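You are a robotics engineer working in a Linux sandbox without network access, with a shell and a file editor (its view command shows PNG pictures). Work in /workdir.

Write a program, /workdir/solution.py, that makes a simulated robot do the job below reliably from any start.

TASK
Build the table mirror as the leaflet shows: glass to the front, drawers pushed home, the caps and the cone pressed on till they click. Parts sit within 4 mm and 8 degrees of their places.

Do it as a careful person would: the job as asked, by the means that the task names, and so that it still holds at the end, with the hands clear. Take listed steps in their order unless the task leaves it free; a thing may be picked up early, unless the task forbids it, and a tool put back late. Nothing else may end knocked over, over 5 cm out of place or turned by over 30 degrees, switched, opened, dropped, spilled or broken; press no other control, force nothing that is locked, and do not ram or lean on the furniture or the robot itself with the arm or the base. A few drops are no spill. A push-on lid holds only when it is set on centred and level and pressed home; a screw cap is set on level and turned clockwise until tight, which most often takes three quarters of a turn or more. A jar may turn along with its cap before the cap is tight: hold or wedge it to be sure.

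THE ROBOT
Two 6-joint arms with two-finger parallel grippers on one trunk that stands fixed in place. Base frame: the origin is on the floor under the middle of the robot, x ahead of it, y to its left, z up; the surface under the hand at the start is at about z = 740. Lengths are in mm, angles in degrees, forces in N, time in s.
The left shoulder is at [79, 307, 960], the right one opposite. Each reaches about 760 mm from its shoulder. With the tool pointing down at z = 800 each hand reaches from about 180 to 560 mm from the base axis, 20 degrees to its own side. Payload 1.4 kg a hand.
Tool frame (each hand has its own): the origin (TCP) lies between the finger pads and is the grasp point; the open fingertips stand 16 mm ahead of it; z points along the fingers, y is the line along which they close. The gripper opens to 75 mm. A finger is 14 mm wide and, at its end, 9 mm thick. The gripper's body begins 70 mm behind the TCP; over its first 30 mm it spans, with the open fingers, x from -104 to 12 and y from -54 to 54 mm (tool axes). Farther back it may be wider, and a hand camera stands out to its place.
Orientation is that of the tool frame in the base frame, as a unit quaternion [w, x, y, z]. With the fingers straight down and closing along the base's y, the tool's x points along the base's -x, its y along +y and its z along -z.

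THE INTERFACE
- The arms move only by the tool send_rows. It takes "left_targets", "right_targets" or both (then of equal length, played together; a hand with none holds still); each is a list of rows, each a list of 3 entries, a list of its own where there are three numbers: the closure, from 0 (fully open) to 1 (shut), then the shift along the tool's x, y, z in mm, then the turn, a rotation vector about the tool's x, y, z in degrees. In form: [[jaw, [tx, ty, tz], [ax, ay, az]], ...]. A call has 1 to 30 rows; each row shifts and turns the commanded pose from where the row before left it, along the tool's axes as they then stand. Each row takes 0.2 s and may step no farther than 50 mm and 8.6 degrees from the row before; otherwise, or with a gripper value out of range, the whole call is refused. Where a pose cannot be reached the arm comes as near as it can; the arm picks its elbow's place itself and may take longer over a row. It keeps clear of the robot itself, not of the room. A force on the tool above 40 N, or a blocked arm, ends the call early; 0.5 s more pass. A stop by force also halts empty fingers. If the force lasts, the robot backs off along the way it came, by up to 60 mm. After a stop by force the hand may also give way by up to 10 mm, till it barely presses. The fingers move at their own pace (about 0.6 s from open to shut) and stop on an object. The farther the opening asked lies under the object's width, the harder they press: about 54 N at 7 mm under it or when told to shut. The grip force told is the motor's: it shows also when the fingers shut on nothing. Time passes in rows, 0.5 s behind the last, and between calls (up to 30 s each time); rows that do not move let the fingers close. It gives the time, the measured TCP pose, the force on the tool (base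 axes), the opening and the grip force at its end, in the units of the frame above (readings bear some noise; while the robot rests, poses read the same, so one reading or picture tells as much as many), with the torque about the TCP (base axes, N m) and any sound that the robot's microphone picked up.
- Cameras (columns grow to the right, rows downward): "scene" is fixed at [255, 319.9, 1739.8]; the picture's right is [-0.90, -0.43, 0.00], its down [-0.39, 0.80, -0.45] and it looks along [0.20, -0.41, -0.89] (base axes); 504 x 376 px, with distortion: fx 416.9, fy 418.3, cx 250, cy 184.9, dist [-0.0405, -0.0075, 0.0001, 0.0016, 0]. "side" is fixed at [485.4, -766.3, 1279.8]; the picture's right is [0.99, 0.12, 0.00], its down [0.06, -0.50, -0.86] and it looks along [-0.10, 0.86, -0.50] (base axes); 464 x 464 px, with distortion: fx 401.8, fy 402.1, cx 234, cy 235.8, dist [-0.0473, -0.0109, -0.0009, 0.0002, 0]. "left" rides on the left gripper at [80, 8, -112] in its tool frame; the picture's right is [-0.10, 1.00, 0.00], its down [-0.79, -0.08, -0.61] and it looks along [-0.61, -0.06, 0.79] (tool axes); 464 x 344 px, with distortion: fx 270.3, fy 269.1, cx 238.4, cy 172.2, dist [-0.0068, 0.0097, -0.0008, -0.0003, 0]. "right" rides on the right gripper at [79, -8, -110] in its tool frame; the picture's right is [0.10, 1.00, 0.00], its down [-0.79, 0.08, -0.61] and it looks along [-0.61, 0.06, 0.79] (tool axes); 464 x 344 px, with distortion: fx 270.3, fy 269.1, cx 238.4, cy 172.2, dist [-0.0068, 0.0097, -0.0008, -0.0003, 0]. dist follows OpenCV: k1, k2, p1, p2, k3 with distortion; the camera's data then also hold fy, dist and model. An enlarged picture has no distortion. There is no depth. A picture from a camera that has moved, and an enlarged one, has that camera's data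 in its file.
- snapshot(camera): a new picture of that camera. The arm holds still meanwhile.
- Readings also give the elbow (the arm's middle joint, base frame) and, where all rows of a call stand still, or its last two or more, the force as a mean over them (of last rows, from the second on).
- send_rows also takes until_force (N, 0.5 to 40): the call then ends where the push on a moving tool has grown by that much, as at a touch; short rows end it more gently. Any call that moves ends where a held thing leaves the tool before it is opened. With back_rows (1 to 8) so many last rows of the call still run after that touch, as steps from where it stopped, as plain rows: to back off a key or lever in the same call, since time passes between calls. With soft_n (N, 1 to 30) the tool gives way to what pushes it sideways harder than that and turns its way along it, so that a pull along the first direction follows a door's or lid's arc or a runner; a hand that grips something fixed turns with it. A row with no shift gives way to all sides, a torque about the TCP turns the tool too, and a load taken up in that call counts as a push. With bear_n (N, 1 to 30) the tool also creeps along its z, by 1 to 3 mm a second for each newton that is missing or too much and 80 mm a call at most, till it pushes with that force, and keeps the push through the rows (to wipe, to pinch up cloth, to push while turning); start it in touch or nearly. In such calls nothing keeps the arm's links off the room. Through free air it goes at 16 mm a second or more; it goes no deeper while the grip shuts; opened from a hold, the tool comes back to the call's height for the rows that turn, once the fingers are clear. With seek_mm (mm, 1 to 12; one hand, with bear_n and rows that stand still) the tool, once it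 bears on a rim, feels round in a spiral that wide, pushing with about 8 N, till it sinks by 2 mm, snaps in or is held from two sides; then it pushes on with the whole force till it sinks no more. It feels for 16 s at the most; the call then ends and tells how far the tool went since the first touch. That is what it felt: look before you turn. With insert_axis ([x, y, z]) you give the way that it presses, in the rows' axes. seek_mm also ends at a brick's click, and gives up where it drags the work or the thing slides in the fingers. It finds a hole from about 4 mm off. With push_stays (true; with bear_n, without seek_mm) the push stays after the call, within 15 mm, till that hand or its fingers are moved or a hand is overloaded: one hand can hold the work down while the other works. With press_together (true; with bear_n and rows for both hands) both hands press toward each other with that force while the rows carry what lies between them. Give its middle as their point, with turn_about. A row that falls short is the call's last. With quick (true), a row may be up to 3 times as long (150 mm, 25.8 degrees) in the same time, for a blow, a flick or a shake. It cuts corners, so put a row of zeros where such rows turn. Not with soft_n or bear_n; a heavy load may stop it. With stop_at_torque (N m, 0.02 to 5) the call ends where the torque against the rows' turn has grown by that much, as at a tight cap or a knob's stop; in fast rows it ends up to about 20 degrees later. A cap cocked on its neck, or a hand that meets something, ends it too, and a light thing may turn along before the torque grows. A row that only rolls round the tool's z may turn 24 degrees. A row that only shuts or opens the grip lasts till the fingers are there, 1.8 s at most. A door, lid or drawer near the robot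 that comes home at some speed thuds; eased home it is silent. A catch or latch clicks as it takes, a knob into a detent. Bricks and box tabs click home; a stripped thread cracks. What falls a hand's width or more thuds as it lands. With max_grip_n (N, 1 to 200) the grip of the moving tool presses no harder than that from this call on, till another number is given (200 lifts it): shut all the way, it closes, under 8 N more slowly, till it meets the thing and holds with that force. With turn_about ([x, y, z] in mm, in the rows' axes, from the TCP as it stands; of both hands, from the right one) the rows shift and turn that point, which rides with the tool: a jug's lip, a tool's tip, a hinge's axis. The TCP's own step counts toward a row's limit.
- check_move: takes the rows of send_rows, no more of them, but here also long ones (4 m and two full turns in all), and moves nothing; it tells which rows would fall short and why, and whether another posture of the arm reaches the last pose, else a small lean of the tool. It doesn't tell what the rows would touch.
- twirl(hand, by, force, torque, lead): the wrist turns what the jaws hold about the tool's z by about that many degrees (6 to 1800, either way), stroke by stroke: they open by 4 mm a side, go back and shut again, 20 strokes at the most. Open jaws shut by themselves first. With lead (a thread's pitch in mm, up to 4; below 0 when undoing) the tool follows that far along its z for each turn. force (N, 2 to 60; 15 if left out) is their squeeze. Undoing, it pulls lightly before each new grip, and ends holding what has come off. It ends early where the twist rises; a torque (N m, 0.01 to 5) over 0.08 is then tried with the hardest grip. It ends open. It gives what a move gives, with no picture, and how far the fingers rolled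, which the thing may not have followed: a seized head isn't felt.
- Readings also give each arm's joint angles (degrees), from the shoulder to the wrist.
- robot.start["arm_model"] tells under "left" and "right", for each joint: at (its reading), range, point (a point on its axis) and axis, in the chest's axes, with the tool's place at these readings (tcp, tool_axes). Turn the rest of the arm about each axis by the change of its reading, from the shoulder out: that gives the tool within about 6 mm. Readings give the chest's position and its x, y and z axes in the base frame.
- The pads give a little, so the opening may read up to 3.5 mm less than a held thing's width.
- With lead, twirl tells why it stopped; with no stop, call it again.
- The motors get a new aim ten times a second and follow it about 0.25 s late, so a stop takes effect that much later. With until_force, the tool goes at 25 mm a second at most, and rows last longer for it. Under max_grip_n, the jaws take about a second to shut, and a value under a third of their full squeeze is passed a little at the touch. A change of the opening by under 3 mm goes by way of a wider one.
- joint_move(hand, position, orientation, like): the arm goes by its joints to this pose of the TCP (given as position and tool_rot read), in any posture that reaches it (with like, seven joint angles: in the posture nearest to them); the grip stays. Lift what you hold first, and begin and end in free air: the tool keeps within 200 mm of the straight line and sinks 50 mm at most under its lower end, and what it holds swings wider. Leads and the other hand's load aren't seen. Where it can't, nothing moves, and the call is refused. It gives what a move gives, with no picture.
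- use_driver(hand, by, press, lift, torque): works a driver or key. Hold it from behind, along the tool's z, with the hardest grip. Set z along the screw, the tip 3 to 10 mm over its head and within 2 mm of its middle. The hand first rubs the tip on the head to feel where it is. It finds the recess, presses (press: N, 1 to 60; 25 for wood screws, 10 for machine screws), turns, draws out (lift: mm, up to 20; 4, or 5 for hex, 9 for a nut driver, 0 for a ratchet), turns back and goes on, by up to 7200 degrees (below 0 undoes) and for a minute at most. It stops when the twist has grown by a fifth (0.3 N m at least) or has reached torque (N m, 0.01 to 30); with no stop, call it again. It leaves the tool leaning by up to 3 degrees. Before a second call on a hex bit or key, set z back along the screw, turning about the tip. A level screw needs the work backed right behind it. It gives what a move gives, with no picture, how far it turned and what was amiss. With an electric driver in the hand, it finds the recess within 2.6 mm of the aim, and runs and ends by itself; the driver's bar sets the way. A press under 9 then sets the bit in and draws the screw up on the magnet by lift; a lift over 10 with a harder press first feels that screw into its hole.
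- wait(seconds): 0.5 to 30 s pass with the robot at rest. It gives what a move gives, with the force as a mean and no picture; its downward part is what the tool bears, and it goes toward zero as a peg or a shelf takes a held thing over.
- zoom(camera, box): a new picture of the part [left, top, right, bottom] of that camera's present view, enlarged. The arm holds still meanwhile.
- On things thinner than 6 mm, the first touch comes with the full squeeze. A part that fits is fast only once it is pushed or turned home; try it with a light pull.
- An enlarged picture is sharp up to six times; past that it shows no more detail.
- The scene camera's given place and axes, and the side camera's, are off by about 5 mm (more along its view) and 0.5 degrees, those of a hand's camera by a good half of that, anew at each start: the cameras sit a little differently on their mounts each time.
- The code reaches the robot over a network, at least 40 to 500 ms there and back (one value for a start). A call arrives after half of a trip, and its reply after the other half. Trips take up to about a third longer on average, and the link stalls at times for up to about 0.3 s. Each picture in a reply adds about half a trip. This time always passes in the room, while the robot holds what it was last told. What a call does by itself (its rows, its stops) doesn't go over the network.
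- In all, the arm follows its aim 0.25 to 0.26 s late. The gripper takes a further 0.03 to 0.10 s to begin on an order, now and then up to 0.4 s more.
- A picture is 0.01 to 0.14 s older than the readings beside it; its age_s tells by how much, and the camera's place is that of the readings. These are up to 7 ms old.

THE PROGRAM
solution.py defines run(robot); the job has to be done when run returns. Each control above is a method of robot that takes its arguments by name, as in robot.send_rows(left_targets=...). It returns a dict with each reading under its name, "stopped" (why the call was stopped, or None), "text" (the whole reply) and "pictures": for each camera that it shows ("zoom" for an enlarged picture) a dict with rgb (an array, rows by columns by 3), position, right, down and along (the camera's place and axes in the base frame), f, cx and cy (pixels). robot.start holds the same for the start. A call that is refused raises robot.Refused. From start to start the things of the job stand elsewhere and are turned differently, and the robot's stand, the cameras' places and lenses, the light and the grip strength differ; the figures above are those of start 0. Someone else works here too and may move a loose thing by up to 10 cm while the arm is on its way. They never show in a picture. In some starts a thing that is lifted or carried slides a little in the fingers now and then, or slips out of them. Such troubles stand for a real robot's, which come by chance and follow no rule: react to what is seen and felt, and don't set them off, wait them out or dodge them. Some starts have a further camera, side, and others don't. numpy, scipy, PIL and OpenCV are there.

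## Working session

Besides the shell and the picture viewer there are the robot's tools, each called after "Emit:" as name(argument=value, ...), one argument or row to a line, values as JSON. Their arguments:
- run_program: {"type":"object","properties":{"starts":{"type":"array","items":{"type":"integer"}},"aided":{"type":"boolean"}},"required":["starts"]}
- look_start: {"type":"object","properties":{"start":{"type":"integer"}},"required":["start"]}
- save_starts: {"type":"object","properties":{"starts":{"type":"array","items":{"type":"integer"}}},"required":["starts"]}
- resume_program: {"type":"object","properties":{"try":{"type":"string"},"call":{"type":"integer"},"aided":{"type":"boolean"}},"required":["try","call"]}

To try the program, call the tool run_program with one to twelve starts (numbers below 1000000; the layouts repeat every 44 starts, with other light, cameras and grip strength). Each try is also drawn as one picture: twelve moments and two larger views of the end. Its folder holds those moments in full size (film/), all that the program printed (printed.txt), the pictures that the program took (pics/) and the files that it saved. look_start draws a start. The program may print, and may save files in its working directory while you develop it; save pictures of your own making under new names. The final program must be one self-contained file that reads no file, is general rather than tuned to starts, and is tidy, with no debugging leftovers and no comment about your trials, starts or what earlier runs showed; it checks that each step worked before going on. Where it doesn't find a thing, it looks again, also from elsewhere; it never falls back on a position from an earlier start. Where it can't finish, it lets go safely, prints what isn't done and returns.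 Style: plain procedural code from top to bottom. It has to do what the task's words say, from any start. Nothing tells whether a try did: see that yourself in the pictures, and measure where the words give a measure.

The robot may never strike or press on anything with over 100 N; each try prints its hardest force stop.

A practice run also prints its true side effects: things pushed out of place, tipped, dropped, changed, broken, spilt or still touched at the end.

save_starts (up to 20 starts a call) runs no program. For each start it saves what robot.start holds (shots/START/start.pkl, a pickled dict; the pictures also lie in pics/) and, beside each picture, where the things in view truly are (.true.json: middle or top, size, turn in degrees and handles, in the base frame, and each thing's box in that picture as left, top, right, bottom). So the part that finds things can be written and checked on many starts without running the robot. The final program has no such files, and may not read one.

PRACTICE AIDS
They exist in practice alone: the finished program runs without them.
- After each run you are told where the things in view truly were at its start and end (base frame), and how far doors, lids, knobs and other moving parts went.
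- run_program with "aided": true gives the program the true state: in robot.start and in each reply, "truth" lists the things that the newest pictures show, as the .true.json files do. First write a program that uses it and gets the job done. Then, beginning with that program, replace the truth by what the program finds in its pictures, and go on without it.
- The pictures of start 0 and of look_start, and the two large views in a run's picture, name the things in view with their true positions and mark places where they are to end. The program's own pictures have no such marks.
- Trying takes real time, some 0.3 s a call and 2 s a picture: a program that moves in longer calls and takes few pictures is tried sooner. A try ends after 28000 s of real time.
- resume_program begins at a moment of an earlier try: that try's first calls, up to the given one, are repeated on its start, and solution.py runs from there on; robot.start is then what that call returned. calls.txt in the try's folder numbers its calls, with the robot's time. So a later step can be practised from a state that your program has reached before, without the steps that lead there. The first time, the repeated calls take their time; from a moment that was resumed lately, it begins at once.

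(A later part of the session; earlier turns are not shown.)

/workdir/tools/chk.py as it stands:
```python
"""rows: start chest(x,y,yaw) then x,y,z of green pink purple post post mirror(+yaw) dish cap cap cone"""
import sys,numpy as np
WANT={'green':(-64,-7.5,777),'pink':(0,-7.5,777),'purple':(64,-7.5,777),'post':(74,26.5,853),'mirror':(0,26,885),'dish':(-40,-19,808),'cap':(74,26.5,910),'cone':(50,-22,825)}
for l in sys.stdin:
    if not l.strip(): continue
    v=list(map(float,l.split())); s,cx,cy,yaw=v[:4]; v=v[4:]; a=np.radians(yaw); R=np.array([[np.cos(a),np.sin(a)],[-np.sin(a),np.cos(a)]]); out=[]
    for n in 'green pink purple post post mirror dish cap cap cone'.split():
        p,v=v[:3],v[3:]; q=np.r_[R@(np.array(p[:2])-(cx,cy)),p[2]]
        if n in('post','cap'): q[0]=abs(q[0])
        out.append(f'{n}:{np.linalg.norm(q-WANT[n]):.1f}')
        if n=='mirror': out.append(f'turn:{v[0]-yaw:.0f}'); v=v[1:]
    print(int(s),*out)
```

View /tmp/m305.png

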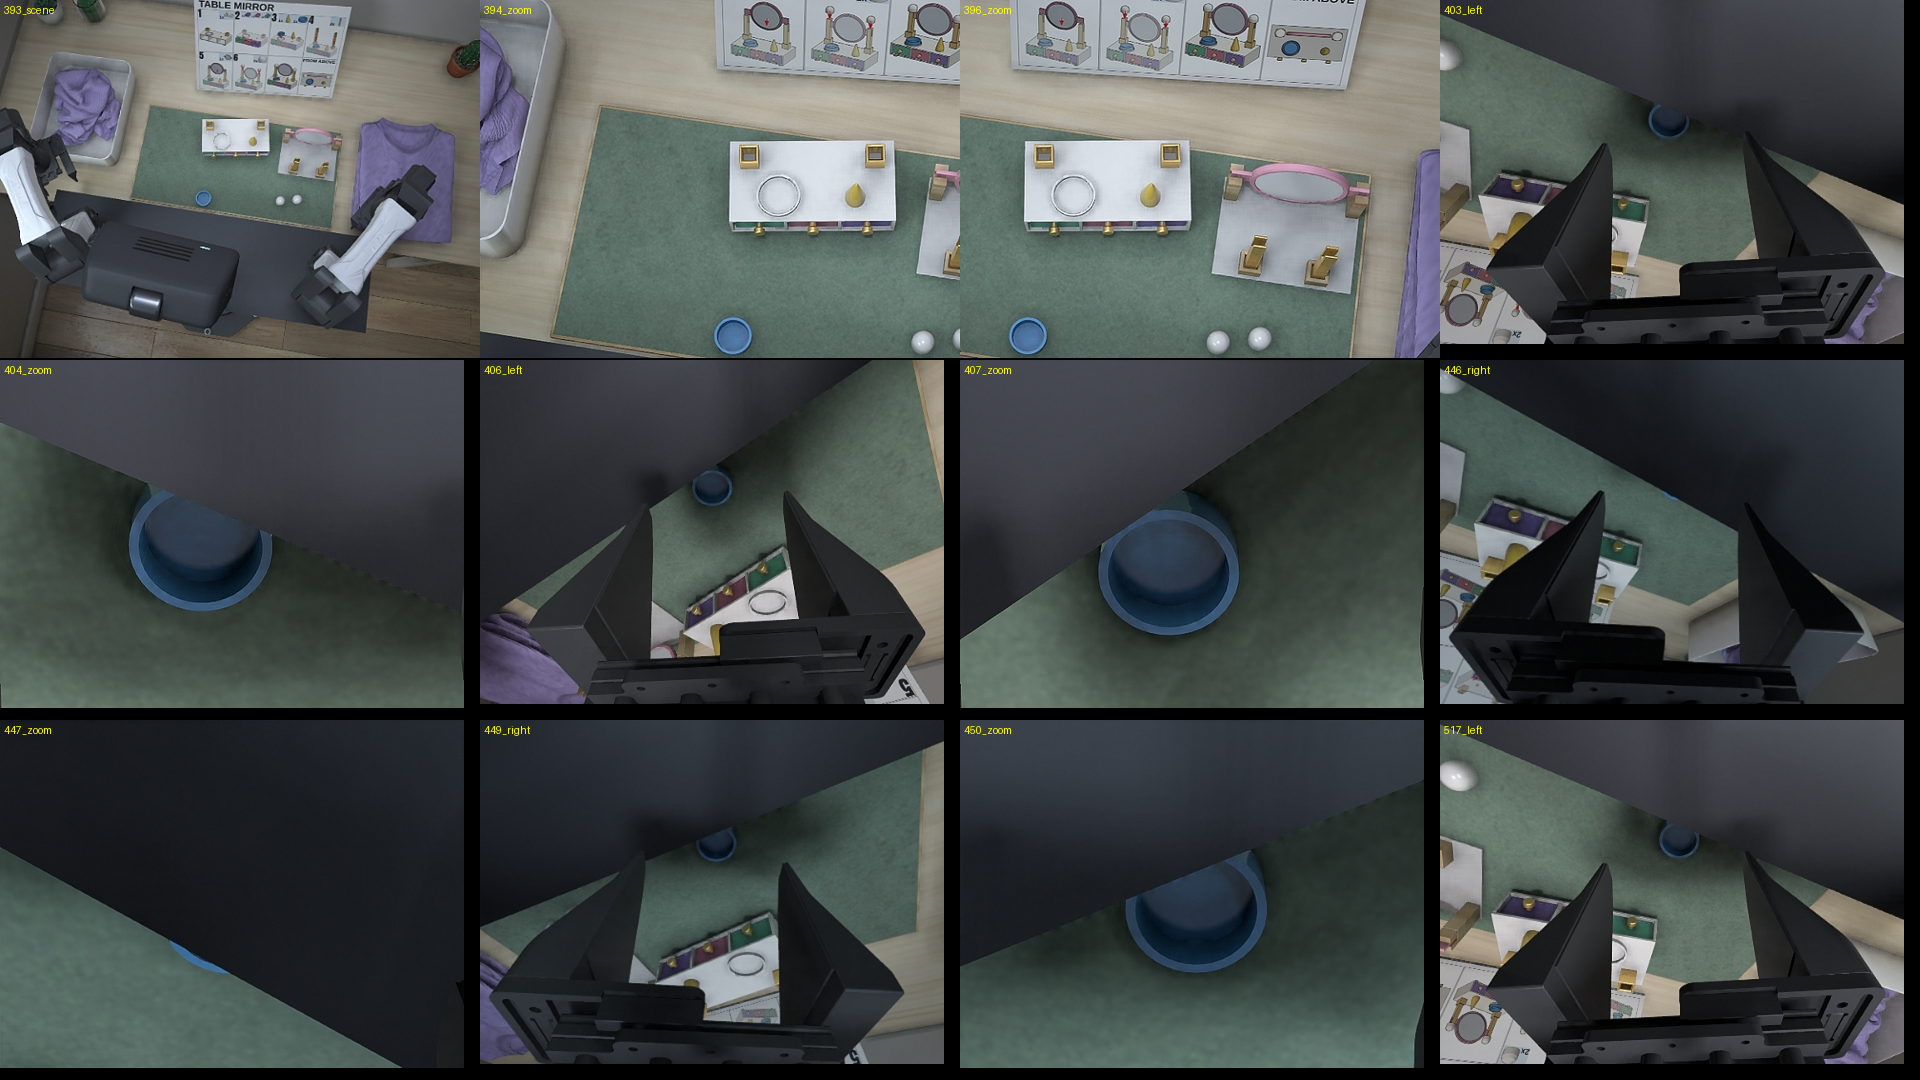

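Emit:
run_program(
  starts=[215,216,218,231,233,235,237,238],
)

```text
start 215: the program ran to its end; ended at 819 s after 452 calls; force stops 0; side effects: none; picture: runs/057_start215/film.png
truly, at the start (base frame, mm): cream drawer chest middle [426.0, 66.0, 785.0], turned -63.0 degrees; green mini drawer middle [407.0, 316.0, 765.0], turned -90.0 degrees; pink mini drawer middle [540.0, 336.0, 765.0], turned 161.0 degrees; purple mini drawer middle [407.0, 226.0, 765.0], turned -90.0 degrees; gold mirror post middle [490.0, -103.0, 805.0], turned -90.0 degrees; gold mirror post middle [491.0, -183.0, 805.0], turned -90.0 degrees; round pink mirror middle [581.0, -143.0, 812.0], turned -90.0 degrees; blue earring dish middle [619.0, 75.0, 756.0], turned -61.0 degrees; white post cap middle [390.0, -79.0, 759.0], turned -90.0 degrees; white post cap middle [391.0, -139.0, 759.0], turned -90.0 degrees; yellow ring cone middle [410.0, -201.0, 773.0], turned 157.0 degrees; green felt board middle [480.0, 62.0, 744.0], turned -90.0 degrees; folded lilac t-shirt middle [519.0, -434.0, 769.0], turned -89.0 degrees; folded lilac t-shirt middle [536.0, -429.0, 749.0], turned -91.0 degrees; wooden parts stand middle [536.0, -143.0, 781.0], turned -90.0 degrees
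truly, at the end (base frame, mm): cream drawer chest middle [445.0, 51.0, 785.0], turned -140.0 degrees; green mini drawer middle [489.0, 97.0, 777.0], turned -139.0 degrees; pink mini drawer middle [440.0, 56.0, 777.0], turned -141.0 degrees; purple mini drawer middle [391.0, 14.0, 777.0], turned -140.0 degrees; gold mirror post middle [405.0, -17.0, 853.0], turned -140.0 degrees; gold mirror post middle [518.0, 78.0, 854.0], turned -140.0 degrees; round pink mirror middle [462.0, 30.0, 885.0], turned -140.0 degrees; blue earring dish middle [463.0, 90.0, 808.0], turned -111.0 degrees; white post cap middle [405.0, -17.0, 910.0], turned -124.0 degrees; white post cap middle [518.0, 78.0, 910.0], turned -20.0 degrees; yellow ring cone middle [393.0, 35.0, 825.0], turned 167.0 degrees; folded lilac t-shirt middle [519.0, -434.0, 769.0], turned -89.0 degrees; folded lilac t-shirt middle [536.0, -429.0, 749.0], turned -91.0 degrees
The mirror is built.

start 216: the program ran to its end; ended at 837 s after 479 calls; force stops 0; side effects: none; picture: runs/057_start216/film.png
truly, at the start (base frame, mm): cream drawer chest middle [416.0, -31.0, 785.0], turned -52.0 degrees; green mini drawer middle [359.0, 222.0, 765.0], turned -88.0 degrees; pink mini drawer middle [494.0, 196.0, 765.0], turned -15.0 degrees; purple mini drawer middle [362.0, 132.0, 765.0], turned -88.0 degrees; gold mirror post middle [457.0, -195.0, 805.0], turned -88.0 degrees; gold mirror post middle [460.0, -275.0, 805.0], turned -88.0 degrees; round pink mirror middle [548.0, -231.0, 812.0], turned -88.0 degrees; blue earring dish middle [598.0, 255.0, 752.0], turned 163.0 degrees; white post cap middle [356.0, -173.0, 759.0], turned -88.0 degrees; white post cap middle [358.0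, -233.0, 759.0], turned -88.0 degrees; yellow ring cone middle [360.0, -293.0, 773.0], turned -88.0 degrees; wooden parts stand middle [503.0, -233.0, 781.0], turned -88.0 degrees; green felt board middle [441.0, -30.0, 744.0], turned -88.0 degrees; folded lilac t-shirt middle [469.0, -534.0, 769.0], turned -89.0 degrees; folded lilac t-shirt middle [486.0, -529.0, 749.0], turned -91.0 degrees
truly, at the end (base frame, mm): cream drawer chest middle [431.0, -36.0, 785.0], turned -138.0 degrees; green mini drawer middle [473.0, 12.0, 777.0], turned -138.0 degrees; pink mini drawer middle [425.0, -30.0, 777.0], turned -139.0 degrees; purple mini drawer middle [379.0, -74.0, 777.0], turned -136.0 degrees; gold mirror post middle [394.0, -105.0, 853.0], turned -138.0 degrees; gold mirror post middle [503.0, -5.0, 853.0], turned -137.0 degrees; round pink mirror middle [448.0, -55.0, 885.0], turned -138.0 degrees; blue earring dish middle [448.0, 5.0, 808.0], turned 105.0 degrees; white post cap middle [394.0, -105.0, 910.0], turned -1.0 degrees; white post cap middle [503.0, -5.0, 910.0], turned -75.0 degrees; yellow ring cone middle [379.0, -53.0, 825.0], turned 149.0 degrees; folded lilac t-shirt middle [469.0, -534.0, 769.0], turned -89.0 degrees; folded lilac t-shirt middle [486.0, -529.0, 749.0], turned -91.0 degrees; white washing basket middle [525.0, 440.0, 785.0], turned 180.0 degrees
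The mirror is built.

start 218: the program ran to its end; ended at 927 s after 551 calls; force stops 0; side effects: none; picture: runs/057_start218/film.png
truly, at the start (base frame, mm): cream drawer chest middle [581.0, 31.0, 785.0], turned 123.0 degrees; green mini drawer middle [413.0, 265.0, 765.0], turned -90.0 degrees; pink mini drawer middle [573.0, 256.0, 765.0], turned -104.0 degrees; purple mini drawer middle [413.0, 175.0, 765.0], turned -90.0 degrees; gold mirror post middle [495.0, -155.0, 805.0], turned -90.0 degrees; gold mirror post middle [495.0, -235.0, 805.0], turned -90.0 degrees; round pink mirror middle [585.0, -195.0, 812.0], turned -90.0 degrees; blue earring dish middle [400.0, 63.0, 756.0], turned -163.0 degrees; white post cap middle [395.0, -130.0, 759.0], turned -90.0 degrees; white post cap middle [395.0, -190.0, 759.0], turned -90.0 degrees; yellow ring cone middle [395.0, -250.0, 773.0], turned -90.0 degrees; green felt board middle [485.0, 10.0, 744.0], turned -90.0 degrees; wooden parts stand middle [540.0, -195.0, 781.0], turned -90.0 degrees; folded lilac t-shirt middle [519.0, -484.0, 769.0], turned -89.0 degrees; folded lilac t-shirt middle [536.0, -479.0, 749.0], turned -91.0 degrees
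truly, at the end (base frame, mm): cream drawer chest middle [472.0, 3.0, 785.0], turned -90.0 degrees; green mini drawer middle [464.0, 67.0, 777.0], turned -89.0 degrees; pink mini drawer middle [464.0, 3.0, 777.0], turned -91.0 degrees; purple mini drawer middle [465.0, -60.0, 777.0], turned -90.0 degrees; gold mirror post middle [497.0, -71.0, 853.0], turned -90.0 degrees; gold mirror post middle [498.0, 77.0, 853.0], turned -90.0 degrees; round pink mirror middle [498.0, 3.0, 885.0], turned -90.0 degrees; blue earring dish middle [452.0, 43.0, 808.0], turned -163.0 degrees; white post cap middle [497.0, -71.0, 910.0], turned -74.0 degrees; white post cap middle [498.0, 77.0, 910.0], turned -90.0 degrees; yellow ring cone middle [450.0, -47.0, 825.0], turned -150.0 degrees; folded lilac t-shirt middle [519.0, -484.0, 769.0], turned -89.0 degrees
The mirror is built.

start 231: the program ran to its end; ended at 801 s after 506 calls; force stops 0; side effects: none; picture: runs/057_start231/film.png
truly, at the start (base frame, mm): cream drawer chest middle [458.0, 1.0, 785.0], turned 71.0 degrees; green mini drawer middle [468.0, 243.0, 765.0], turned -92.0 degrees; pink mini drawer middle [615.0, 238.0, 765.0], turned -92.0 degrees; purple mini drawer middle [465.0, 153.0, 765.0], turned -92.0 degrees; gold mirror post middle [535.0, -180.0, 805.0], turned -92.0 degrees; gold mirror post middle [532.0, -260.0, 805.0], turned -92.0 degrees; round pink mirror middle [624.0, -223.0, 812.0], turned -92.0 degrees; blue earring dish middle [602.0, -46.0, 756.0], turned 106.0 degrees; white post cap middle [436.0, -151.0, 759.0], turned -92.0 degrees; white post cap middle [453.0, -202.0, 759.0], turned 73.0 degrees; yellow ring cone middle [451.0, -289.0, 773.0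], turned 0.0 degrees; folded lilac t-shirt middle [569.0, -534.0, 769.0], turned -89.0 degrees; white washing basket middle [625.0, 440.0, 785.0], turned -180.0 degrees; lilac t-shirt middle [647.0, 448.0, 788.0]; folded lilac t-shirt middle [586.0, -529.0, 749.0], turned -91.0 degrees
truly, at the end (base frame, mm): cream drawer chest middle [460.0, -19.0, 785.0], turned -102.0 degrees; green mini drawer middle [466.0, 46.0, 777.0], turned -103.0 degrees; pink mini drawer middle [453.0, -16.0, 777.0], turned -102.0 degrees; purple mini drawer middle [440.0, -79.0, 777.0], turned -102.0 degrees; gold mirror post middle [470.0, -96.0, 853.0], turned -102.0 degrees; gold mirror post middle [500.0, 48.0, 853.0], turned -102.0 degrees; round pink mirror middle [486.0, -23.0, 885.0], turned -102.0 degrees; blue earring dish middle [448.0, 25.0, 808.0], turned 34.0 degrees; white post cap middle [470.0, -96.0, 910.0], turned -119.0 degrees; white post cap middle [500.0, 48.0, 910.0], turned 131.0 degrees; yellow ring cone middle [428.0, -63.0, 825.0], turned -102.0 degrees
truly, parts that move: pink gift box right side turns from 90 (shut) to 0 (open) degrees: -0 at the start, -0 to -0 on the way, -0 at the end
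Trouble: the cap 2 is not seen where it was
Trouble: not well seated: green drawer
The mirror is built.

start 233: the program ran to its end; ended at 960 s after 557 calls; force stops 0; side effects: none; picture: runs/057_start233/film.png
truly, at the start (base frame, mm): cream drawer chest middle [347.0, 1.0, 785.0], turned 7.0 degrees; green mini drawer middle [309.0, 281.0, 765.0], turned -92.0 degrees; pink mini drawer middle [453.0, 286.0, 765.0], turned 145.0 degrees; purple mini drawer middle [306.0, 191.0, 765.0], turned -92.0 degrees; gold mirror post middle [378.0, -141.0, 805.0], turned -92.0 degrees; gold mirror post middle [375.0, -221.0, 805.0], turned -92.0 degrees; round pink mirror middle [467.0, -184.0, 812.0], turned -92.0 degrees; blue earring dish middle [531.0, 130.0, 755.0], turned -111.0 degrees; white post cap middle [264.0, -114.0, 759.0], turned -109.0 degrees; white post cap middle [277.0, -173.0, 759.0], turned -92.0 degrees; yellow ring cone middle [275.0, -233.0, 773.0], turned -92.0 degrees; green felt board middle [373.0, 24.0, 744.0], turned -92.0 degrees; wooden parts stand middle [422.0, -183.0, 781.0], turned -92.0 degrees; folded lilac t-shirt middle [419.0, -484.0, 769.0], turned -89.0 degrees; folded lilac t-shirt middle [436.0, -479.0, 749.0], turned -91.0 degrees
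truly, at the end (base frame, mm): cream drawer chest middle [410.0, 65.0, 785.0], turned -142.0 degrees; green mini drawer middle [456.0, 110.0, 777.0], turned -143.0 degrees; pink mini drawer middle [406.0, 71.0, 777.0], turned -143.0 degrees; purple mini drawer middle [356.0, 31.0, 777.0], turned -142.0 degrees; gold mirror post middle [484.0, 90.0, 854.0], turned 38.0 degrees; gold mirror post middle [368.0, -1.0, 853.0], turned -142.0 degrees; round pink mirror middle [426.0, 45.0, 885.0], turned -142.0 degrees; blue earring dish middle [430.0, 105.0, 808.0], turned -150.0 degrees; white post cap middle [368.0, -1.0, 910.0], turned -131.0 degrees; white post cap middle [484.0, 89.0, 910.0], turned 51.0 degrees; yellow ring cone middle [357.0, 52.0, 825.0], turned -70.0 degrees; folded lilac t-shirt middle [419.0, -484.0, 769.0], turned -89.0 degrees; folded lilac t-shirt middle [436.0, -479.0, 749.0], turned -91.0 degrees; wooden parts stand middle [422.0, -183.0, 781.0], turned -92.0 degrees; white washing basket middle [475.0, 490.0, 785.0], turned 180.0 degrees; lilac t-shirt middle [498.0, 498.0, 788.0]
Trouble: the chest is not seen where it was
Trouble: the hand met something on its way to the dish
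The mirror is built.

start 235: the program ran to its end; ended at 710 s after 460 calls; force stops 0; side effects: none; picture: runs/057_start235/film.png
truly, at the start (base frame, mm): cream drawer chest middle [498.0, 68.0, 785.0], turned 163.0 degrees; green mini drawer middle [359.0, 332.0, 765.0], turned -89.0 degrees; pink mini drawer middle [506.0, 335.0, 765.0], turned -89.0 degrees; purple mini drawer middle [360.0, 242.0, 765.0], turned -89.0 degrees; gold mirror post middle [449.0, -86.0, 805.0], turned -89.0 degrees; gold mirror post middle [451.0, -166.0, 805.0], turned -89.0 degrees; round pink mirror middle [540.0, -124.0, 812.0], turned -89.0 degrees; blue earring dish middle [538.0, 233.0, 756.0], turned 159.0 degrees; white post cap middle [349.0, -63.0, 759.0], turned -89.0 degrees; white post cap middle [350.0, -123.0, 759.0], turned -89.0 degrees; yellow ring cone middle [351.0, -183.0, 773.0], turned -89.0 degrees; green felt board middle [436.0, 79.0, 744.0], turned -89.0 degrees; wooden parts stand middle [495.0, -125.0, 781.0], turned -89.0 degrees; folded lilac t-shirt middle [469.0, -434.0, 769.0], turned -89.0 degrees; folded lilac t-shirt middle [486.0, -429.0, 749.0], turned -91.0 degrees
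truly, at the end (base frame, mm): cream drawer chest middle [474.0, 74.0, 785.0], turned -89.0 degrees; green mini drawer middle [466.0, 139.0, 777.0], turned -89.0 degrees; pink mini drawer middle [467.0, 74.0, 777.0], turned -90.0 degrees; purple mini drawer middle [468.0, 10.0, 777.0], turned -88.0 degrees; gold mirror post middle [499.0, 148.0, 853.0], turned -89.0 degrees; gold mirror post middle [502.0, 0.0, 853.0], turned -89.0 degrees; round pink mirror middle [501.0, 76.0, 885.0], turned -89.0 degrees; blue earring dish middle [454.0, 113.0, 808.0], turned 130.0 degrees; white post cap middle [502.0, 1.0, 910.0], turned 153.0 degrees; white post cap middle [499.0, 148.0, 910.0], turned -162.0 degrees; yellow ring cone middle [453.0, 23.0, 825.0], turned -163.0 degrees; folded lilac t-shirt middle [469.0, -434.0, 769.0], turned -89.0 degrees; folded lilac t-shirt middle [486.0, -429.0, 749.0], turned -91.0 degrees
Trouble: the purple drawer is not seen where it was
The mirror is built.

start 237: the program ran to its end; ended at 769 s after 478 calls; force stops 0; side effects: none; picture: runs/057_start237/film.png
truly, at the start (base frame, mm): cream drawer chest middle [532.0, 34.0, 785.0], turned -83.0 degrees; green mini drawer middle [387.0, 224.0, 765.0], turned -59.0 degrees; pink mini drawer middle [538.0, 214.0, 765.0], turned -90.0 degrees; purple mini drawer middle [391.0, 123.0, 765.0], turned -90.0 degrees; gold mirror post middle [474.0, -206.0, 805.0], turned -90.0 degrees; gold mirror post middle [475.0, -286.0, 805.0], turned -90.0 degrees; round pink mirror middle [564.0, -246.0, 812.0], turned -90.0 degrees; blue earring dish middle [388.0, -18.0, 756.0], turned -113.0 degrees; white post cap middle [374.0, -182.0, 759.0], turned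 -90.0 degrees; white post cap middle [374.0, -242.0, 759.0], turned -90.0 degrees; yellow ring cone middle [375.0, -302.0, 773.0], turned -90.0 degrees; white washing basket middle [575.0, 440.0, 785.0], turned -180.0 degrees; folded lilac t-shirt middle [519.0, -534.0, 769.0], turned -89.0 degrees; lilac t-shirt middle [597.0, 448.0, 788.0]; folded lilac t-shirt middle [536.0, -529.0, 749.0], turned -91.0 degrees; wooden parts stand middle [519.0, -246.0, 781.0], turned -90.0 degrees
truly, at the end (base frame, mm): cream drawer chest middle [480.0, -48.0, 785.0], turned -90.0 degrees; green mini drawer middle [473.0, 16.0, 777.0], turned -91.0 degrees; pink mini drawer middle [473.0, -48.0, 777.0], turned -91.0 degrees; purple mini drawer middle [473.0, -112.0, 777.0], turned -89.0 degrees; gold mirror post middle [506.0, -122.0, 853.0], turned -90.0 degrees; gold mirror post middle [506.0, 26.0, 853.0], turned -90.0 degrees; round pink mirror middle [506.0, -46.0, 885.0], turned -90.0 degrees; blue earring dish middle [461.0, -9.0, 808.0], turned -114.0 degrees; white post cap middle [507.0, -122.0, 910.0], turned -60.0 degrees; white post cap middle [506.0, 26.0, 910.0], turned -30.0 degrees; yellow ring cone middle [458.0, -98.0, 825.0], turned -165.0 degrees
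Trouble: the dish does not stand where it was put
The mirror is built.

start 238: the program ran to its end; ended at 825 s after 457 calls; force stops 0; side effects: none; picture: runs/057_start238/film.png
truly, at the start (base frame, mm): cream drawer chest middle [428.0, -80.0, 785.0], turned -54.0 degrees; green mini drawer middle [393.0, 172.0, 765.0], turned -89.0 degrees; pink mini drawer middle [545.0, 190.0, 765.0], turned -96.0 degrees; purple mini drawer middle [393.0, 82.0, 765.0], turned -89.0 degrees; gold mirror post middle [479.0, -247.0, 805.0], turned -89.0 degrees; gold mirror post middle [480.0, -327.0, 805.0], turned -89.0 degrees; round pink mirror middle [569.0, -286.0, 812.0], turned -89.0 degrees; blue earring dish middle [612.0, -47.0, 756.0], turned -14.0 degrees; white post cap middle [379.0, -223.0, 759.0], turned -89.0 degrees; white post cap middle [379.0, -283.0, 759.0], turned -89.0 degrees; yellow ring cone middle [380.0, -343.0, 773.0], turned -89.0 degrees; wooden parts stand middle [524.0, -286.0, 781.0], turned -89.0 degrees; green felt board middle [467.0, -82.0, 744.0], turned -89.0 degrees; white washing basket middle [575.0, 390.0, 785.0], turned -180.0 degrees; lilac t-shirt middle [597.0, 398.0, 788.0]
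truly, at the end (base frame, mm): cream drawer chest middle [433.0, -87.0, 785.0], turned -139.0 degrees; green mini drawer middle [476.0, -38.0, 777.0], turned -140.0 degrees; pink mini drawer middle [428.0, -82.0, 777.0], turned -140.0 degrees; purple mini drawer middle [381.0, -123.0, 777.0], turned -139.0 degrees; gold mirror post middle [394.0, -155.0, 853.0], turned -139.0 degrees; gold mirror post middle [506.0, -59.0, 853.0], turned 41.0 degrees; round pink mirror middle [450.0, -107.0, 885.0], turned -139.0 degrees; blue earring dish middle [452.0, -47.0, 808.0], turned -78.0 degrees; white post cap middle [394.0, -155.0, 910.0], turned -139.0 degrees; white post cap middle [506.0, -58.0, 910.0], turned -63.0 degrees; yellow ring cone middle [381.0, -103.0, 825.0], turned 147.0 degrees
The mirror is built.
```

```bash
cd /workdir; python3 tools/chk.py <<'E'
215 445 51 -140  489 97 777  440 56 777  391 14 777  405 -17 853  518 78 854  462 30 885 -140  463 90 808  405 -17 910  518 78 910  393 35 825
216 431 -36 -138  473 12 777  425 -30 777  379 -74 777  394 -105 853  503 -5 853  448 -55 885 -138  448 5 808  394 -105 910  503 -5 910  379 -53 825
218 472 3 -90  464 67 777  464 3 777  465 -60 777  497 -71 853  498 77 853  498 3 885 -90  452 43 808  497 -71 910  498 77 910  450 -47 825
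231 460 -19 -102  466 46 777  453 -16 777  440 -79 777  470 -96 853  500 48 853  486 -23 885 -102  448 25 808  470 -96 910  500 48 910  428 -63 825
233 410 65 -142  456 110 777  406 71 777  356 31 777  484 90 854  368 -1 853  426 45 885 -142  430 105 808  368 -1 910  484 89 910  357 52 825
235 474 74 -89  466 139 777  467 74 777  468 10 777  499 148 853  502 0 853  501 76 885 -89  454 113 808  502 1 910  499 148 910  453 23 825
237 480 -48 -90  473 16 777  473 -48 777  473 -112 777  506 -122 853  506 26 853  506 -46 885 -90  461 -9 808  507 -122 910  506 26 910  458 -98 825
238 433 -87 -139  476 -38 777  428 -82 777  381 -123 777  394 -155 853  506 -59 853  450 -107 885 -139  452 -47 808  394 -155 910  506 -58 910  381 -103 825
E
```

```text
215 green:0.9 pink:0.8 purple:1.6 post:0.4 post:1.3 mirror:1.1 turn:0 dish:1.3 cap:0.4 cap:0.8 cone:0.8
216 green:0.7 pink:1.1 purple:0.9 post:0.3 post:1.4 mirror:0.5 turn:0 dish:0.1 cap:0.3 cap:1.4 cone:0.2
218 green:0.5 pink:0.5 purple:1.1 post:1.5 post:0.5 mirror:0.0 turn:0 dish:1.0 cap:1.5 cap:0.5 cone:0.0
231 green:0.8 pink:1.5 purple:1.2 post:1.0 post:1.3 mirror:1.5 turn:0 dish:2.0 cap:1.0 cap:1.3 cone:0.3
233 green:0.4 pink:0.6 purple:1.2 post:1.2 post:0.4 mirror:0.5 turn:0 dish:0.4 cap:0.4 cap:0.9 cone:0.5
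235 green:1.3 pink:0.5 purple:0.4 post:0.5 post:0.5 mirror:1.8 turn:0 dish:0.7 cap:0.6 cap:0.5 cone:0.6
237 green:0.5 pink:0.5 purple:0.5 post:0.5 post:0.5 mirror:2.0 turn:0 dish:1.0 cap:0.5 cap:0.5 cone:0.0
238 green:1.4 pink:0.7 purple:1.3 post:0.8 post:0.6 mirror:0.4 turn:0 dish:1.4 cap:0.8 cap:0.5 cone:0.3
```

Emit:
run_program(
  starts=[239,240,243,244,246,247,248,249],
)

```text
start 239: the program ran to its end; ended at 773 s after 512 calls; force stops 0; side effects: none; picture: runs/058_start239/film.png
truly, at the start (base frame, mm): cream drawer chest middle [345.0, 7.0, 785.0], turned 39.0 degrees; green mini drawer middle [313.0, 265.0, 765.0], turned -90.0 degrees; pink mini drawer middle [479.0, 276.0, 765.0], turned 99.0 degrees; purple mini drawer middle [313.0, 175.0, 765.0], turned -90.0 degrees; gold mirror post middle [395.0, -155.0, 805.0], turned -90.0 degrees; gold mirror post middle [395.0, -235.0, 805.0], turned -90.0 degrees; round pink mirror middle [485.0, -195.0, 812.0], turned -90.0 degrees; blue earring dish middle [515.0, 186.0, 756.0], turned -113.0 degrees; white post cap middle [295.0, -130.0, 759.0], turned -90.0 degrees; white post cap middle [295.0, -190.0, 759.0], turned -90.0 degrees; yellow ring cone middle [309.0, -241.0, 773.0], turned -55.0 degrees; wooden parts stand middle [440.0, -195.0, 781.0], turned -90.0 degrees; green felt board middle [385.0, 10.0, 744.0], turned -90.0 degrees; folded lilac t-shirt middle [419.0, -484.0, 769.0], turned -89.0 degrees; folded lilac t-shirt middle [436.0, -479.0, 749.0], turned -91.0 degrees
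truly, at the end (base frame, mm): cream drawer chest middle [469.0, 15.0, 785.0], turned -90.0 degrees; green mini drawer middle [462.0, 79.0, 777.0], turned -89.0 degrees; pink mini drawer middle [462.0, 15.0, 777.0], turned -90.0 degrees; purple mini drawer middle [462.0, -49.0, 777.0], turned -91.0 degrees; gold mirror post middle [495.0, 89.0, 853.0], turned -90.0 degrees; gold mirror post middle [495.0, -59.0, 853.0], turned -91.0 degrees; round pink mirror middle [495.0, 16.0, 885.0], turned -90.0 degrees; blue earring dish middle [450.0, 55.0, 808.0], turned 171.0 degrees; white post cap middle [495.0, -59.0, 910.0], turned -75.0 degrees; white post cap middle [495.0, 89.0, 910.0], turned -61.0 degrees; yellow ring cone middle [447.0, -34.0, 825.0], turned -145.0 degrees; folded lilac t-shirt middle [419.0, -484.0, 769.0], turned -89.0 degrees; folded lilac t-shirt middle [436.0, -479.0, 749.0], turned -91.0 degrees; white washing basket middle [475.0, 490.0, 785.0], turned 180.0 degrees; wooden parts stand middle [440.0, -195.0, 781.0], turned -90.0 degrees; lilac t-shirt middle [498.0, 498.0, 788.0]
The mirror is built.

start 240: the program ran to its end; ended at 909 s after 537 calls; force stops 0; side effects: none; picture: runs/058_start240/film.png
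truly, at the start (base frame, mm): cream drawer chest middle [433.0, -34.0, 785.0], turned -38.0 degrees; green mini drawer middle [363.0, 237.0, 765.0], turned 160.0 degrees; pink mini drawer middle [522.0, 187.0, 765.0], turned 164.0 degrees; purple mini drawer middle [363.0, 125.0, 765.0], turned -90.0 degrees; gold mirror post middle [445.0, -205.0, 805.0], turned -90.0 degrees; gold mirror post middle [445.0, -285.0, 805.0], turned -90.0 degrees; round pink mirror middle [535.0, -245.0, 812.0], turned -90.0 degrees; blue earring dish middle [276.0, 22.0, 754.0], turned -127.0 degrees; white post cap middle [345.0, -180.0, 759.0], turned -90.0 degrees; white post cap middle [345.0, -240.0, 759.0], turned -90.0 degrees; yellow ring cone middle [345.0, -318.0, 773.0], turned -21.0 degrees; wooden parts stand middle [490.0, -245.0, 781.0], turned -90.0 degrees; green felt board middle [435.0, -40.0, 744.0], turned -90.0 degrees; folded lilac t-shirt middle [469.0, -534.0, 769.0], turned -89.0 degrees; folded lilac t-shirt middle [486.0, -529.0, 749.0], turned -91.0 degrees
truly, at the end (base frame, mm): cream drawer chest middle [518.0, -45.0, 785.0], turned -90.0 degrees; green mini drawer middle [512.0, 20.0, 777.0], turned -90.0 degrees; pink mini drawer middle [512.0, -45.0, 777.0], turned -89.0 degrees; purple mini drawer middle [512.0, -108.0, 777.0], turned -90.0 degrees; gold mirror post middle [545.0, 29.0, 853.0], turned -90.0 degrees; gold mirror post middle [545.0, -119.0, 853.0], turned -90.0 degrees; round pink mirror middle [545.0, -45.0, 885.0], turned -90.0 degrees; blue earring dish middle [499.0, -6.0, 808.0], turned -40.0 degrees; white post cap middle [545.0, -119.0, 910.0], turned -60.0 degrees; white post cap middle [545.0, 29.0, 910.0], turned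 -75.0 degrees; yellow ring cone middle [497.0, -95.0, 825.0], turned -100.0 degrees; folded lilac t-shirt middle [469.0, -534.0, 769.0], turned -89.0 degrees; wooden parts stand middle [490.0, -245.0, 781.0], turned -90.0 degrees; folded lilac t-shirt middle [486.0, -529.0, 749.0], turned -91.0 degrees; white washing basket middle [525.0, 440.0, 785.0], turned 180.0 degrees
Trouble: the purple drawer has left the fingers
The mirror is built.

start 243: the program ran to its end; ended at 862 s after 492 calls; force stops 0; side effects: none; picture: runs/058_start243/film.png
truly, at the start (base frame, mm): cream drawer chest middle [482.0, -46.0, 785.0], turned -115.0 degrees; green mini drawer middle [322.0, 138.0, 765.0], turned 14.0 degrees; pink mini drawer middle [464.0, 121.0, 765.0], turned -93.0 degrees; purple mini drawer middle [314.0, 38.0, 765.0], turned -93.0 degrees; gold mirror post middle [381.0, -296.0, 805.0], turned -93.0 degrees; gold mirror post middle [377.0, -376.0, 805.0], turned -93.0 degrees; round pink mirror middle [469.0, -340.0, 812.0], turned -93.0 degrees; blue earring dish middle [314.0, -177.0, 756.0], turned 53.0 degrees; white post cap middle [296.0, -258.0, 759.0], turned -39.0 degrees; white post cap middle [279.0, -326.0, 759.0], turned -93.0 degrees; yellow ring cone middle [277.0, -386.0, 773.0], turned -93.0 degrees; green felt board middle [378.0, -131.0, 744.0], turned -93.0 degrees; wooden parts stand middle [424.0, -338.0, 781.0], turned -93.0 degrees
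truly, at the end (base frame, mm): cream drawer chest middle [415.0, -122.0, 785.0], turned -143.0 degrees; green mini drawer middle [462.0, -78.0, 777.0], turned -144.0 degrees; pink mini drawer middle [412.0, -116.0, 777.0], turned -143.0 degrees; purple mini drawer middle [361.0, -155.0, 777.0], turned -143.0 degrees; gold mirror post middle [372.0, -187.0, 853.0], turned 37.0 degrees; gold mirror post middle [490.0, -98.0, 853.0], turned 37.0 degrees; round pink mirror middle [431.0, -143.0, 885.0], turned -143.0 degrees; blue earring dish middle [435.0, -83.0, 808.0], turned 0.0 degrees; white post cap middle [372.0, -187.0, 910.0], turned -107.0 degrees; white post cap middle [490.0, -98.0, 910.0], turned -130.0 degrees; yellow ring cone middle [362.0, -134.0, 825.0], turned 155.0 degrees; wooden parts stand middle [424.0, -338.0, 781.0], turned -93.0 degrees; white washing basket middle [475.0, 340.0, 785.0], turned 180.0 degrees; lilac t-shirt middle [498.0, 348.0, 788.0]; green felt board middle [378.0, -131.0, 744.0], turned -93.0 degrees; folded lilac t-shirt middle [419.0, -634.0, 769.0], turned -89.0 degrees
The mirror is built.

start 244: the program ran to its end; ended at 750 s after 461 calls; force stops 0; side effects: none; picture: runs/058_start244/film.png
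truly, at the start (base frame, mm): cream drawer chest middle [445.0, -71.0, 785.0], turned -91.0 degrees; green mini drawer middle [334.0, 194.0, 765.0], turned 123.0 degrees; pink mini drawer middle [480.0, 174.0, 765.0], turned -91.0 degrees; purple mini drawer middle [331.0, 86.0, 765.0], turned -91.0 degrees; gold mirror post middle [407.0, -245.0, 805.0], turned -91.0 degrees; gold mirror post middle [406.0, -325.0, 805.0], turned -91.0 degrees; round pink mirror middle [496.0, -287.0, 812.0], turned -91.0 degrees; blue earring dish middle [488.0, 86.0, 756.0], turned -91.0 degrees; white post cap middle [308.0, -218.0, 759.0], turned -91.0 degrees; white post cap middle [306.0, -278.0, 759.0], turned -91.0 degrees; yellow ring cone middle [305.0, -338.0, 773.0], turned -91.0 degrees; lilac t-shirt middle [498.0, 398.0, 788.0]; white washing basket middle [475.0, 390.0, 785.0], turned 180.0 degrees; wooden parts stand middle [451.0, -286.0, 781.0], turned -91.0 degrees; green felt board middle [400.0, -80.0, 744.0], turned -91.0 degrees; folded lilac t-shirt middle [419.0, -584.0, 769.0], turned -89.0 degrees
truly, at the end (base frame, mm): cream drawer chest middle [471.0, -84.0, 785.0], turned -91.0 degrees; green mini drawer middle [465.0, -20.0, 777.0], turned -90.0 degrees; pink mini drawer middle [464.0, -83.0, 777.0], turned -91.0 degrees; purple mini drawer middle [464.0, -147.0, 777.0], turned -91.0 degrees; gold mirror post middle [499.0, -10.0, 853.0], turned -91.0 degrees; gold mirror post middle [496.0, -158.0, 853.0], turned 89.0 degrees; round pink mirror middle [497.0, -83.0, 885.0], turned -91.0 degrees; blue earring dish middle [453.0, -44.0, 808.0], turned -92.0 degrees; white post cap middle [496.0, -158.0, 910.0], turned -62.0 degrees; white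 post cap middle [499.0, -10.0, 910.0], turned -92.0 degrees; yellow ring cone middle [448.0, -133.0, 825.0], turned -150.0 degrees; wooden parts stand middle [451.0, -286.0, 781.0], turned -91.0 degrees; white washing basket middle [475.0, 390.0, 785.0], turned 180.0 degrees; lilac t-shirt middle [498.0, 398.0, 788.0]; folded lilac t-shirt middle [419.0, -584.0, 769.0], turned -89.0 degrees; folded lilac t-shirt middle [436.0, -579.0, 749.0], turned -91.0 degrees
The mirror is built.

start 246: the program ran to its end; ended at 973 s after 541 calls; force stops 0; side effects: none; picture: runs/058_start246/film.png
truly, at the start (base frame, mm): cream drawer chest middle [597.0, 89.0, 785.0], turned -99.0 degrees; green mini drawer middle [421.0, 325.0, 765.0], turned -91.0 degrees; pink mini drawer middle [581.0, 339.0, 765.0], turned 70.0 degrees; purple mini drawer middle [419.0, 235.0, 765.0], turned -91.0 degrees; gold mirror post middle [494.0, -96.0, 805.0], turned -91.0 degrees; gold mirror post middle [492.0, -176.0, 805.0], turned -91.0 degrees; round pink mirror middle [583.0, -138.0, 812.0], turned -91.0 degrees; blue earring dish middle [432.0, 135.0, 756.0], turned 64.0 degrees; white post cap middle [411.0, -59.0, 759.0], turned -63.0 degrees; white post cap middle [393.0, -129.0, 759.0], turned -91.0 degrees; yellow ring cone middle [392.0, -189.0, 773.0], turned -91.0 degrees; green felt board middle [488.0, 69.0, 744.0], turned -91.0 degrees; folded lilac t-shirt middle [519.0, -434.0, 769.0], turned -89.0 degrees; folded lilac t-shirt middle [536.0, -429.0, 749.0], turned -91.0 degrees
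truly, at the end (base frame, mm): cream drawer chest middle [464.0, 74.0, 785.0], turned -101.0 degrees; green mini drawer middle [470.0, 138.0, 777.0], turned -102.0 degrees; pink mini drawer middle [458.0, 76.0, 777.0], turned -102.0 degrees; purple mini drawer middle [445.0, 13.0, 777.0], turned -102.0 degrees; gold mirror post middle [504.0, 142.0, 853.0], turned -101.0 degrees; gold mirror post middle [476.0, -3.0, 853.0], turned -101.0 degrees; round pink mirror middle [490.0, 68.0, 885.0], turned -101.0 degrees; blue earring dish middle [453.0, 117.0, 808.0], turned 53.0 degrees; white post cap middle [476.0, -3.0, 910.0], turned -75.0 degrees; white post cap middle [504.0, 142.0, 910.0], turned -58.0 degrees; yellow ring cone middle [433.0, 30.0, 825.0], turned -163.0 degrees; folded lilac t-shirt middle [519.0, -434.0, 769.0], turned -89.0 degrees; folded lilac t-shirt middle [536.0, -429.0, 749.0], turned -91.0 degrees
Trouble: the green drawer has left the fingers
The mirror is built.

start 247: the program ran to its end; ended at 861 s after 518 calls; force stops 0; side effects: none; picture: runs/058_start247/film.png
truly, at the start (base frame, mm): cream drawer chest middle [507.0, 55.0, 785.0], turned 166.0 degrees; green mini drawer middle [440.0, 299.0, 765.0], turned -95.0 degrees; pink mini drawer middle [587.0, 287.0, 765.0], turned -95.0 degrees; purple mini drawer middle [433.0, 209.0, 765.0], turned -95.0 degrees; gold mirror post middle [488.0, -127.0, 805.0], turned -95.0 degrees; gold mirror post middle [481.0, -206.0, 805.0], turned -95.0 degrees; round pink mirror middle [574.0, -174.0, 812.0], turned -95.0 degrees; blue earring dish middle [361.0, 70.0, 756.0], turned 84.0 degrees; white post cap middle [390.0, -94.0, 759.0], turned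 -95.0 degrees; white post cap middle [385.0, -153.0, 759.0], turned -95.0 degrees; yellow ring cone middle [380.0, -213.0, 773.0], turned -95.0 degrees; wooden parts stand middle [529.0, -170.0, 781.0], turned -95.0 degrees; green felt board middle [491.0, 39.0, 744.0], turned -95.0 degrees; white washing basket middle [575.0, 490.0, 785.0], turned -180.0 degrees; lilac t-shirt middle [597.0, 498.0, 788.0]; folded lilac t-shirt middle [519.0, -484.0, 769.0], turned -89.0 degrees
truly, at the end (base frame, mm): cream drawer chest middle [480.0, 35.0, 785.0], turned -95.0 degrees; green mini drawer middle [478.0, 99.0, 777.0], turned -93.0 degrees; pink mini drawer middle [473.0, 36.0, 777.0], turned -96.0 degrees; purple mini drawer middle [468.0, -28.0, 777.0], turned -96.0 degrees; gold mirror post middle [500.0, -41.0, 853.0], turned -95.0 degrees; gold mirror post middle [512.0, 107.0, 853.0], turned -95.0 degrees; round pink mirror middle [506.0, 33.0, 885.0], turned -94.0 degrees; blue earring dish middle [464.0, 76.0, 808.0], turned 20.0 degrees; white post cap middle [500.0, -41.0, 910.0], turned -69.0 degrees; white post cap middle [512.0, 107.0, 910.0], turned -174.0 degrees; yellow ring cone middle [454.0, -13.0, 825.0], turned -160.0 degrees; folded lilac t-shirt middle [519.0, -484.0, 769.0], turned -89.0 degrees
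Trouble: the hand met something on its way to the purple drawer
The mirror is built.

start 248: the program ran to its end; ended at 944 s after 580 calls; force stops 0; side effects: none; picture: runs/058_start248/film.png
truly, at the start (base frame, mm): cream drawer chest middle [386.0, 14.0, 785.0], turned 130.0 degrees; green mini drawer middle [299.0, 269.0, 765.0], turned -91.0 degrees; pink mini drawer middle [446.0, 267.0, 765.0], turned -91.0 degrees; purple mini drawer middle [298.0, 179.0, 765.0], turned -91.0 degrees; gold mirror post middle [376.0, -152.0, 805.0], turned -91.0 degrees; gold mirror post middle [375.0, -232.0, 805.0], turned -91.0 degrees; round pink mirror middle [465.0, -193.0, 812.0], turned -91.0 degrees; blue earring dish middle [428.0, 186.0, 756.0], turned -90.0 degrees; white post cap middle [276.0, -126.0, 759.0], turned -91.0 degrees; white post cap middle [266.0, -183.0, 759.0], turned 116.0 degrees; yellow ring cone middle [275.0, -246.0, 773.0], turned -91.0 degrees; green felt board middle [368.0, 13.0, 744.0], turned -91.0 degrees; folded lilac t-shirt middle [419.0, -484.0, 769.0], turned -89.0 degrees; folded lilac t-shirt middle [436.0, -479.0, 749.0], turned -91.0 degrees; wooden parts stand middle [420.0, -193.0, 781.0], turned -91.0 degrees; table mirror leaflet middle [681.0, -12.0, 873.0], turned -78.0 degrees
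truly, at the end (base frame, mm): cream drawer chest middle [393.0, 29.0, 785.0], turned -151.0 degrees; green mini drawer middle [445.0, 66.0, 777.0], turned -149.0 degrees; pink mini drawer middle [389.0, 34.0, 777.0], turned -151.0 degrees; purple mini drawer middle [334.0, 3.0, 777.0], turned -150.0 degrees; gold mirror post middle [342.0, -30.0, 853.0], turned -150.0 degrees; gold mirror post middle [471.0, 42.0, 853.0], turned -151.0 degrees; round pink mirror middle [407.0, 6.0, 885.0], turned -151.0 degrees; blue earring dish middle [418.0, 64.0, 808.0], turned -46.0 degrees; white post cap middle [342.0, -30.0, 910.0], turned -46.0 degrees; white post cap middle [471.0, 42.0, 910.0], turned -139.0 degrees; yellow ring cone middle [339.0, 23.0, 825.0], turned -76.0 degrees; folded lilac t-shirt middle [419.0, -484.0, 769.0], turned -89.0 degrees; folded lilac t-shirt middle [436.0, -479.0, 749.0], turned -91.0 degrees; wooden parts stand middle [420.0, -193.0, 781.0], turned -91.0 degrees; white washing basket middle [475.0, 490.0, 785.0], turned -180.0 degrees; lilac t-shirt middle [497.0, 498.0, 788.0]
Trouble: the cap 1 is not seen where it was
The mirror is built.

start 249: the program ran to its end; ended at 945 s after 568 calls; force stops 0; side effects: none; picture: runs/058_start249/film.png
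truly, at the start (base frame, mm): cream drawer chest middle [477.0, -13.0, 781.0], turned -2.0 degrees; green mini drawer middle [313.0, 265.0, 765.0], turned -90.0 degrees; pink mini drawer middle [467.0, 241.0, 765.0], turned 75.0 degrees; purple mini drawer middle [313.0, 175.0, 765.0], turned -90.0 degrees; gold mirror post middle [395.0, -155.0, 805.0], turned -90.0 degrees; gold mirror post middle [395.0, -235.0, 805.0], turned -90.0 degrees; round pink mirror middle [485.0, -195.0, 812.0], turned -90.0 degrees; blue earring dish middle [551.0, 145.0, 752.0], turned 102.0 degrees; white post cap middle [295.0, -130.0, 759.0], turned -90.0 degrees; white post cap middle [295.0, -190.0, 759.0], turned -90.0 degrees; yellow ring cone middle [295.0, -250.0, 773.0], turned -90.0 degrees; wooden parts stand middle [440.0, -195.0, 781.0], turned -90.0 degrees; green felt board middle [385.0, 10.0, 744.0], turned -90.0 degrees; folded lilac t-shirt middle [419.0, -484.0, 769.0], turned -89.0 degrees; folded lilac t-shirt middle [436.0, -479.0, 749.0], turned -91.0 degrees
truly, at the end (base frame, mm): cream drawer chest middle [470.0, 27.0, 785.0], turned -90.0 degrees; green mini drawer middle [463.0, 91.0, 777.0], turned -90.0 degrees; pink mini drawer middle [463.0, 27.0, 777.0], turned -91.0 degrees; purple mini drawer middle [463.0, -38.0, 777.0], turned -90.0 degrees; gold mirror post middle [496.0, 101.0, 854.0], turned -90.0 degrees; gold mirror post middle [496.0, -47.0, 853.0], turned -90.0 degrees; round pink mirror middle [496.0, 27.0, 885.0], turned -90.0 degrees; blue earring dish middle [450.0, 68.0, 808.0], turned 73.0 degrees; white post cap middle [496.0, -47.0, 910.0], turned -74.0 degrees; white post cap middle [496.0, 102.0, 910.0], turned -58.0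 degrees; yellow ring cone middle [448.0, -23.0, 825.0], turned -165.0 degrees; folded lilac t-shirt middle [419.0, -484.0, 769.0], turned -89.0 degrees; folded lilac t-shirt middle [436.0, -479.0, 749.0], turned -91.0 degrees; wooden parts stand middle [440.0, -195.0, 781.0], turned -90.0 degrees; white washing basket middle [475.0, 490.0, 785.0], turned 180.0 degrees; lilac t-shirt middle [498.0, 498.0, 788.0]
Trouble: the pink drawer faces the other way
Trouble: the pink drawer is not seen where it was
The mirror is built.
```

```bash
cd /workdir; cmp solution.py v/solution_055.py && echo same; python3 tools/chk.py <<'E'
239 469 15 -90  462 79 777  462 15 777  462 -49 777  495 89 853  495 -59 853  495 16 885 -90  450 55 808  495 -59 910  495 89 910  447 -34 825
240 518 -45 -90  512 20 777  512 -45 777  512 -108 777  545 29 853  545 -119 853  545 -45 885 -90  499 -6 808  545 -119 910  545 29 910  497 -95 825
243 415 -122 -143  462 -78 777  412 -116 777  361 -155 777  372 -187 853  490 -98 853  431 -143 885 -143  435 -83 808  372 -187 910  490 -98 910  362 -134 825
244 471 -84 -91  465 -20 777  464 -83 777  464 -147 777  499 -10 853  496 -158 853  497 -83 885 -91  453 -44 808  496 -158 910  499 -10 910  448 -133 825
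246 464 74 -101  470 138 777  458 76 777  445 13 777  504 142 853  476 -3 853  490 68 885 -101  453 117 808  476 -3 910  504 142 910  433 30 825
247 480 35 -95  478 99 777  473 36 777  468 -28 777  500 -41 853  512 107 853  506 33 885 -94  464 76 808  500 -41 910  512 107 910  454 -13 825
248 393 29 -151  445 66 777  389 34 777  334 3 777  342 -30 853  471 42 853  407 6 885 -151  418 64 808  342 -30 910  471 42 910  339 23 825
249 470 27 -90  463 91 777  463 27 777  463 -38 777  496 101 854  496 -47 853  496 27 885 -90  450 68 808  496 -47 910  496 102 910  448 -23 825
E
grep -h Trouble runs/05[5-8]_start*/printed.txt | sort | uniq -c | sort -rn; grep -c "left the fingers" runs/05[5-8]_start*/printed.txt | grep -v ':0'; grep -l "met something" runs/05[5-8]_start*/printed.txt
```

```text
same
239 green:0.5 pink:0.5 purple:0.5 post:0.5 post:0.5 mirror:1.0 turn:0 dish:0.0 cap:0.5 cap:0.5 cone:1.0
240 green:1.8 pink:1.5 purple:1.8 post:0.5 post:0.5 mirror:1.0 turn:0 dish:1.0 cap:0.5 cap:0.5 cone:1.0
243 green:0.6 pink:1.5 purple:1.7 post:0.7 post:0.6 mirror:0.4 turn:0 dish:0.6 cap:0.7 cap:0.6 cone:0.5
244 green:0.4 pink:1.0 purple:1.8 post:0.5 post:0.5 mirror:1.5 turn:0 dish:0.4 cap:0.5 cap:0.5 cone:0.6
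246 green:1.2 pink:1.5 purple:0.7 post:0.4 post:0.7 mirror:1.1 turn:0 dish:0.1 cap:0.7 cap:0.4 cone:0.9
247 green:0.4 pink:0.6 purple:1.1 post:0.1 post:1.0 mirror:0.3 turn:1 dish:0.8 cap:0.1 cap:1.0 cone:0.3
248 green:0.7 pink:1.6 purple:1.6 post:0.9 post:0.5 mirror:1.4 turn:0 dish:1.3 cap:0.9 cap:0.5 cone:1.1
249 green:0.5 pink:0.5 purple:1.1 post:1.1 post:0.5 mirror:0.0 turn:0 dish:1.4 cap:0.5 cap:1.1 cone:0.0
      5 Trouble: the dish is not where it seemed to be
      3 Trouble: the green drawer has left the fingers
      2 Trouble: the dish lies too far out for this grip
      2 Trouble: the chest is not seen where it was
      2 Trouble: the cap 2 is not seen where it was
      2 Trouble: the cap 1 is not seen where it was
      2 Trouble: not found: dish
      1 Trouble: the purple drawer is not seen where it was
      1 Trouble: the purple drawer has left the fingers
      1 Trouble: the post 1 lies too far out for this grip
      1 Trouble: the pink drawer is not seen where it was
      1 Trouble: the pink drawer faces the other way
      1 Trouble: the mirror lies too far out for this grip
      1 Trouble: the left arm was stopped: stopped in row 9 (left hand): the force on the tool passed its limit at 43 N (the readings are from after the stop); the commanded pose is now the measured one
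      1 Trouble: the hand met something on its way to the purple drawer
      1 Trouble: the hand met something on its way to the dish
      1 Trouble: the green drawer is not seen where it was
      1 Trouble: the green drawer cannot be brought to its place
      1 Trouble: the dish is not seen where it was
      1 Trouble: the dish has left the fingers
      1 Trouble: the dish does not stand where it was put
      1 Trouble: the dish cannot be put by
      1 Trouble: the cone cannot be put there as it lies in the fingers
      1 Trouble: the cap 2 does not go into its seat
      1 Trouble: the cap 1 has left the fingers
      1 Trouble: the cap 1 does not go into its seat
      1 Trouble: not well seated: green drawer
runs/055_start217/printed.txt:1
runs/055_start261/printed.txt:1
runs/056_start245/printed.txt:1
runs/056_start305/printed.txt:1
runs/058_start240/printed.txt:1
runs/058_start246/printed.txt:1
runs/057_start233/printed.txt
runs/058_start247/printed.txt
```

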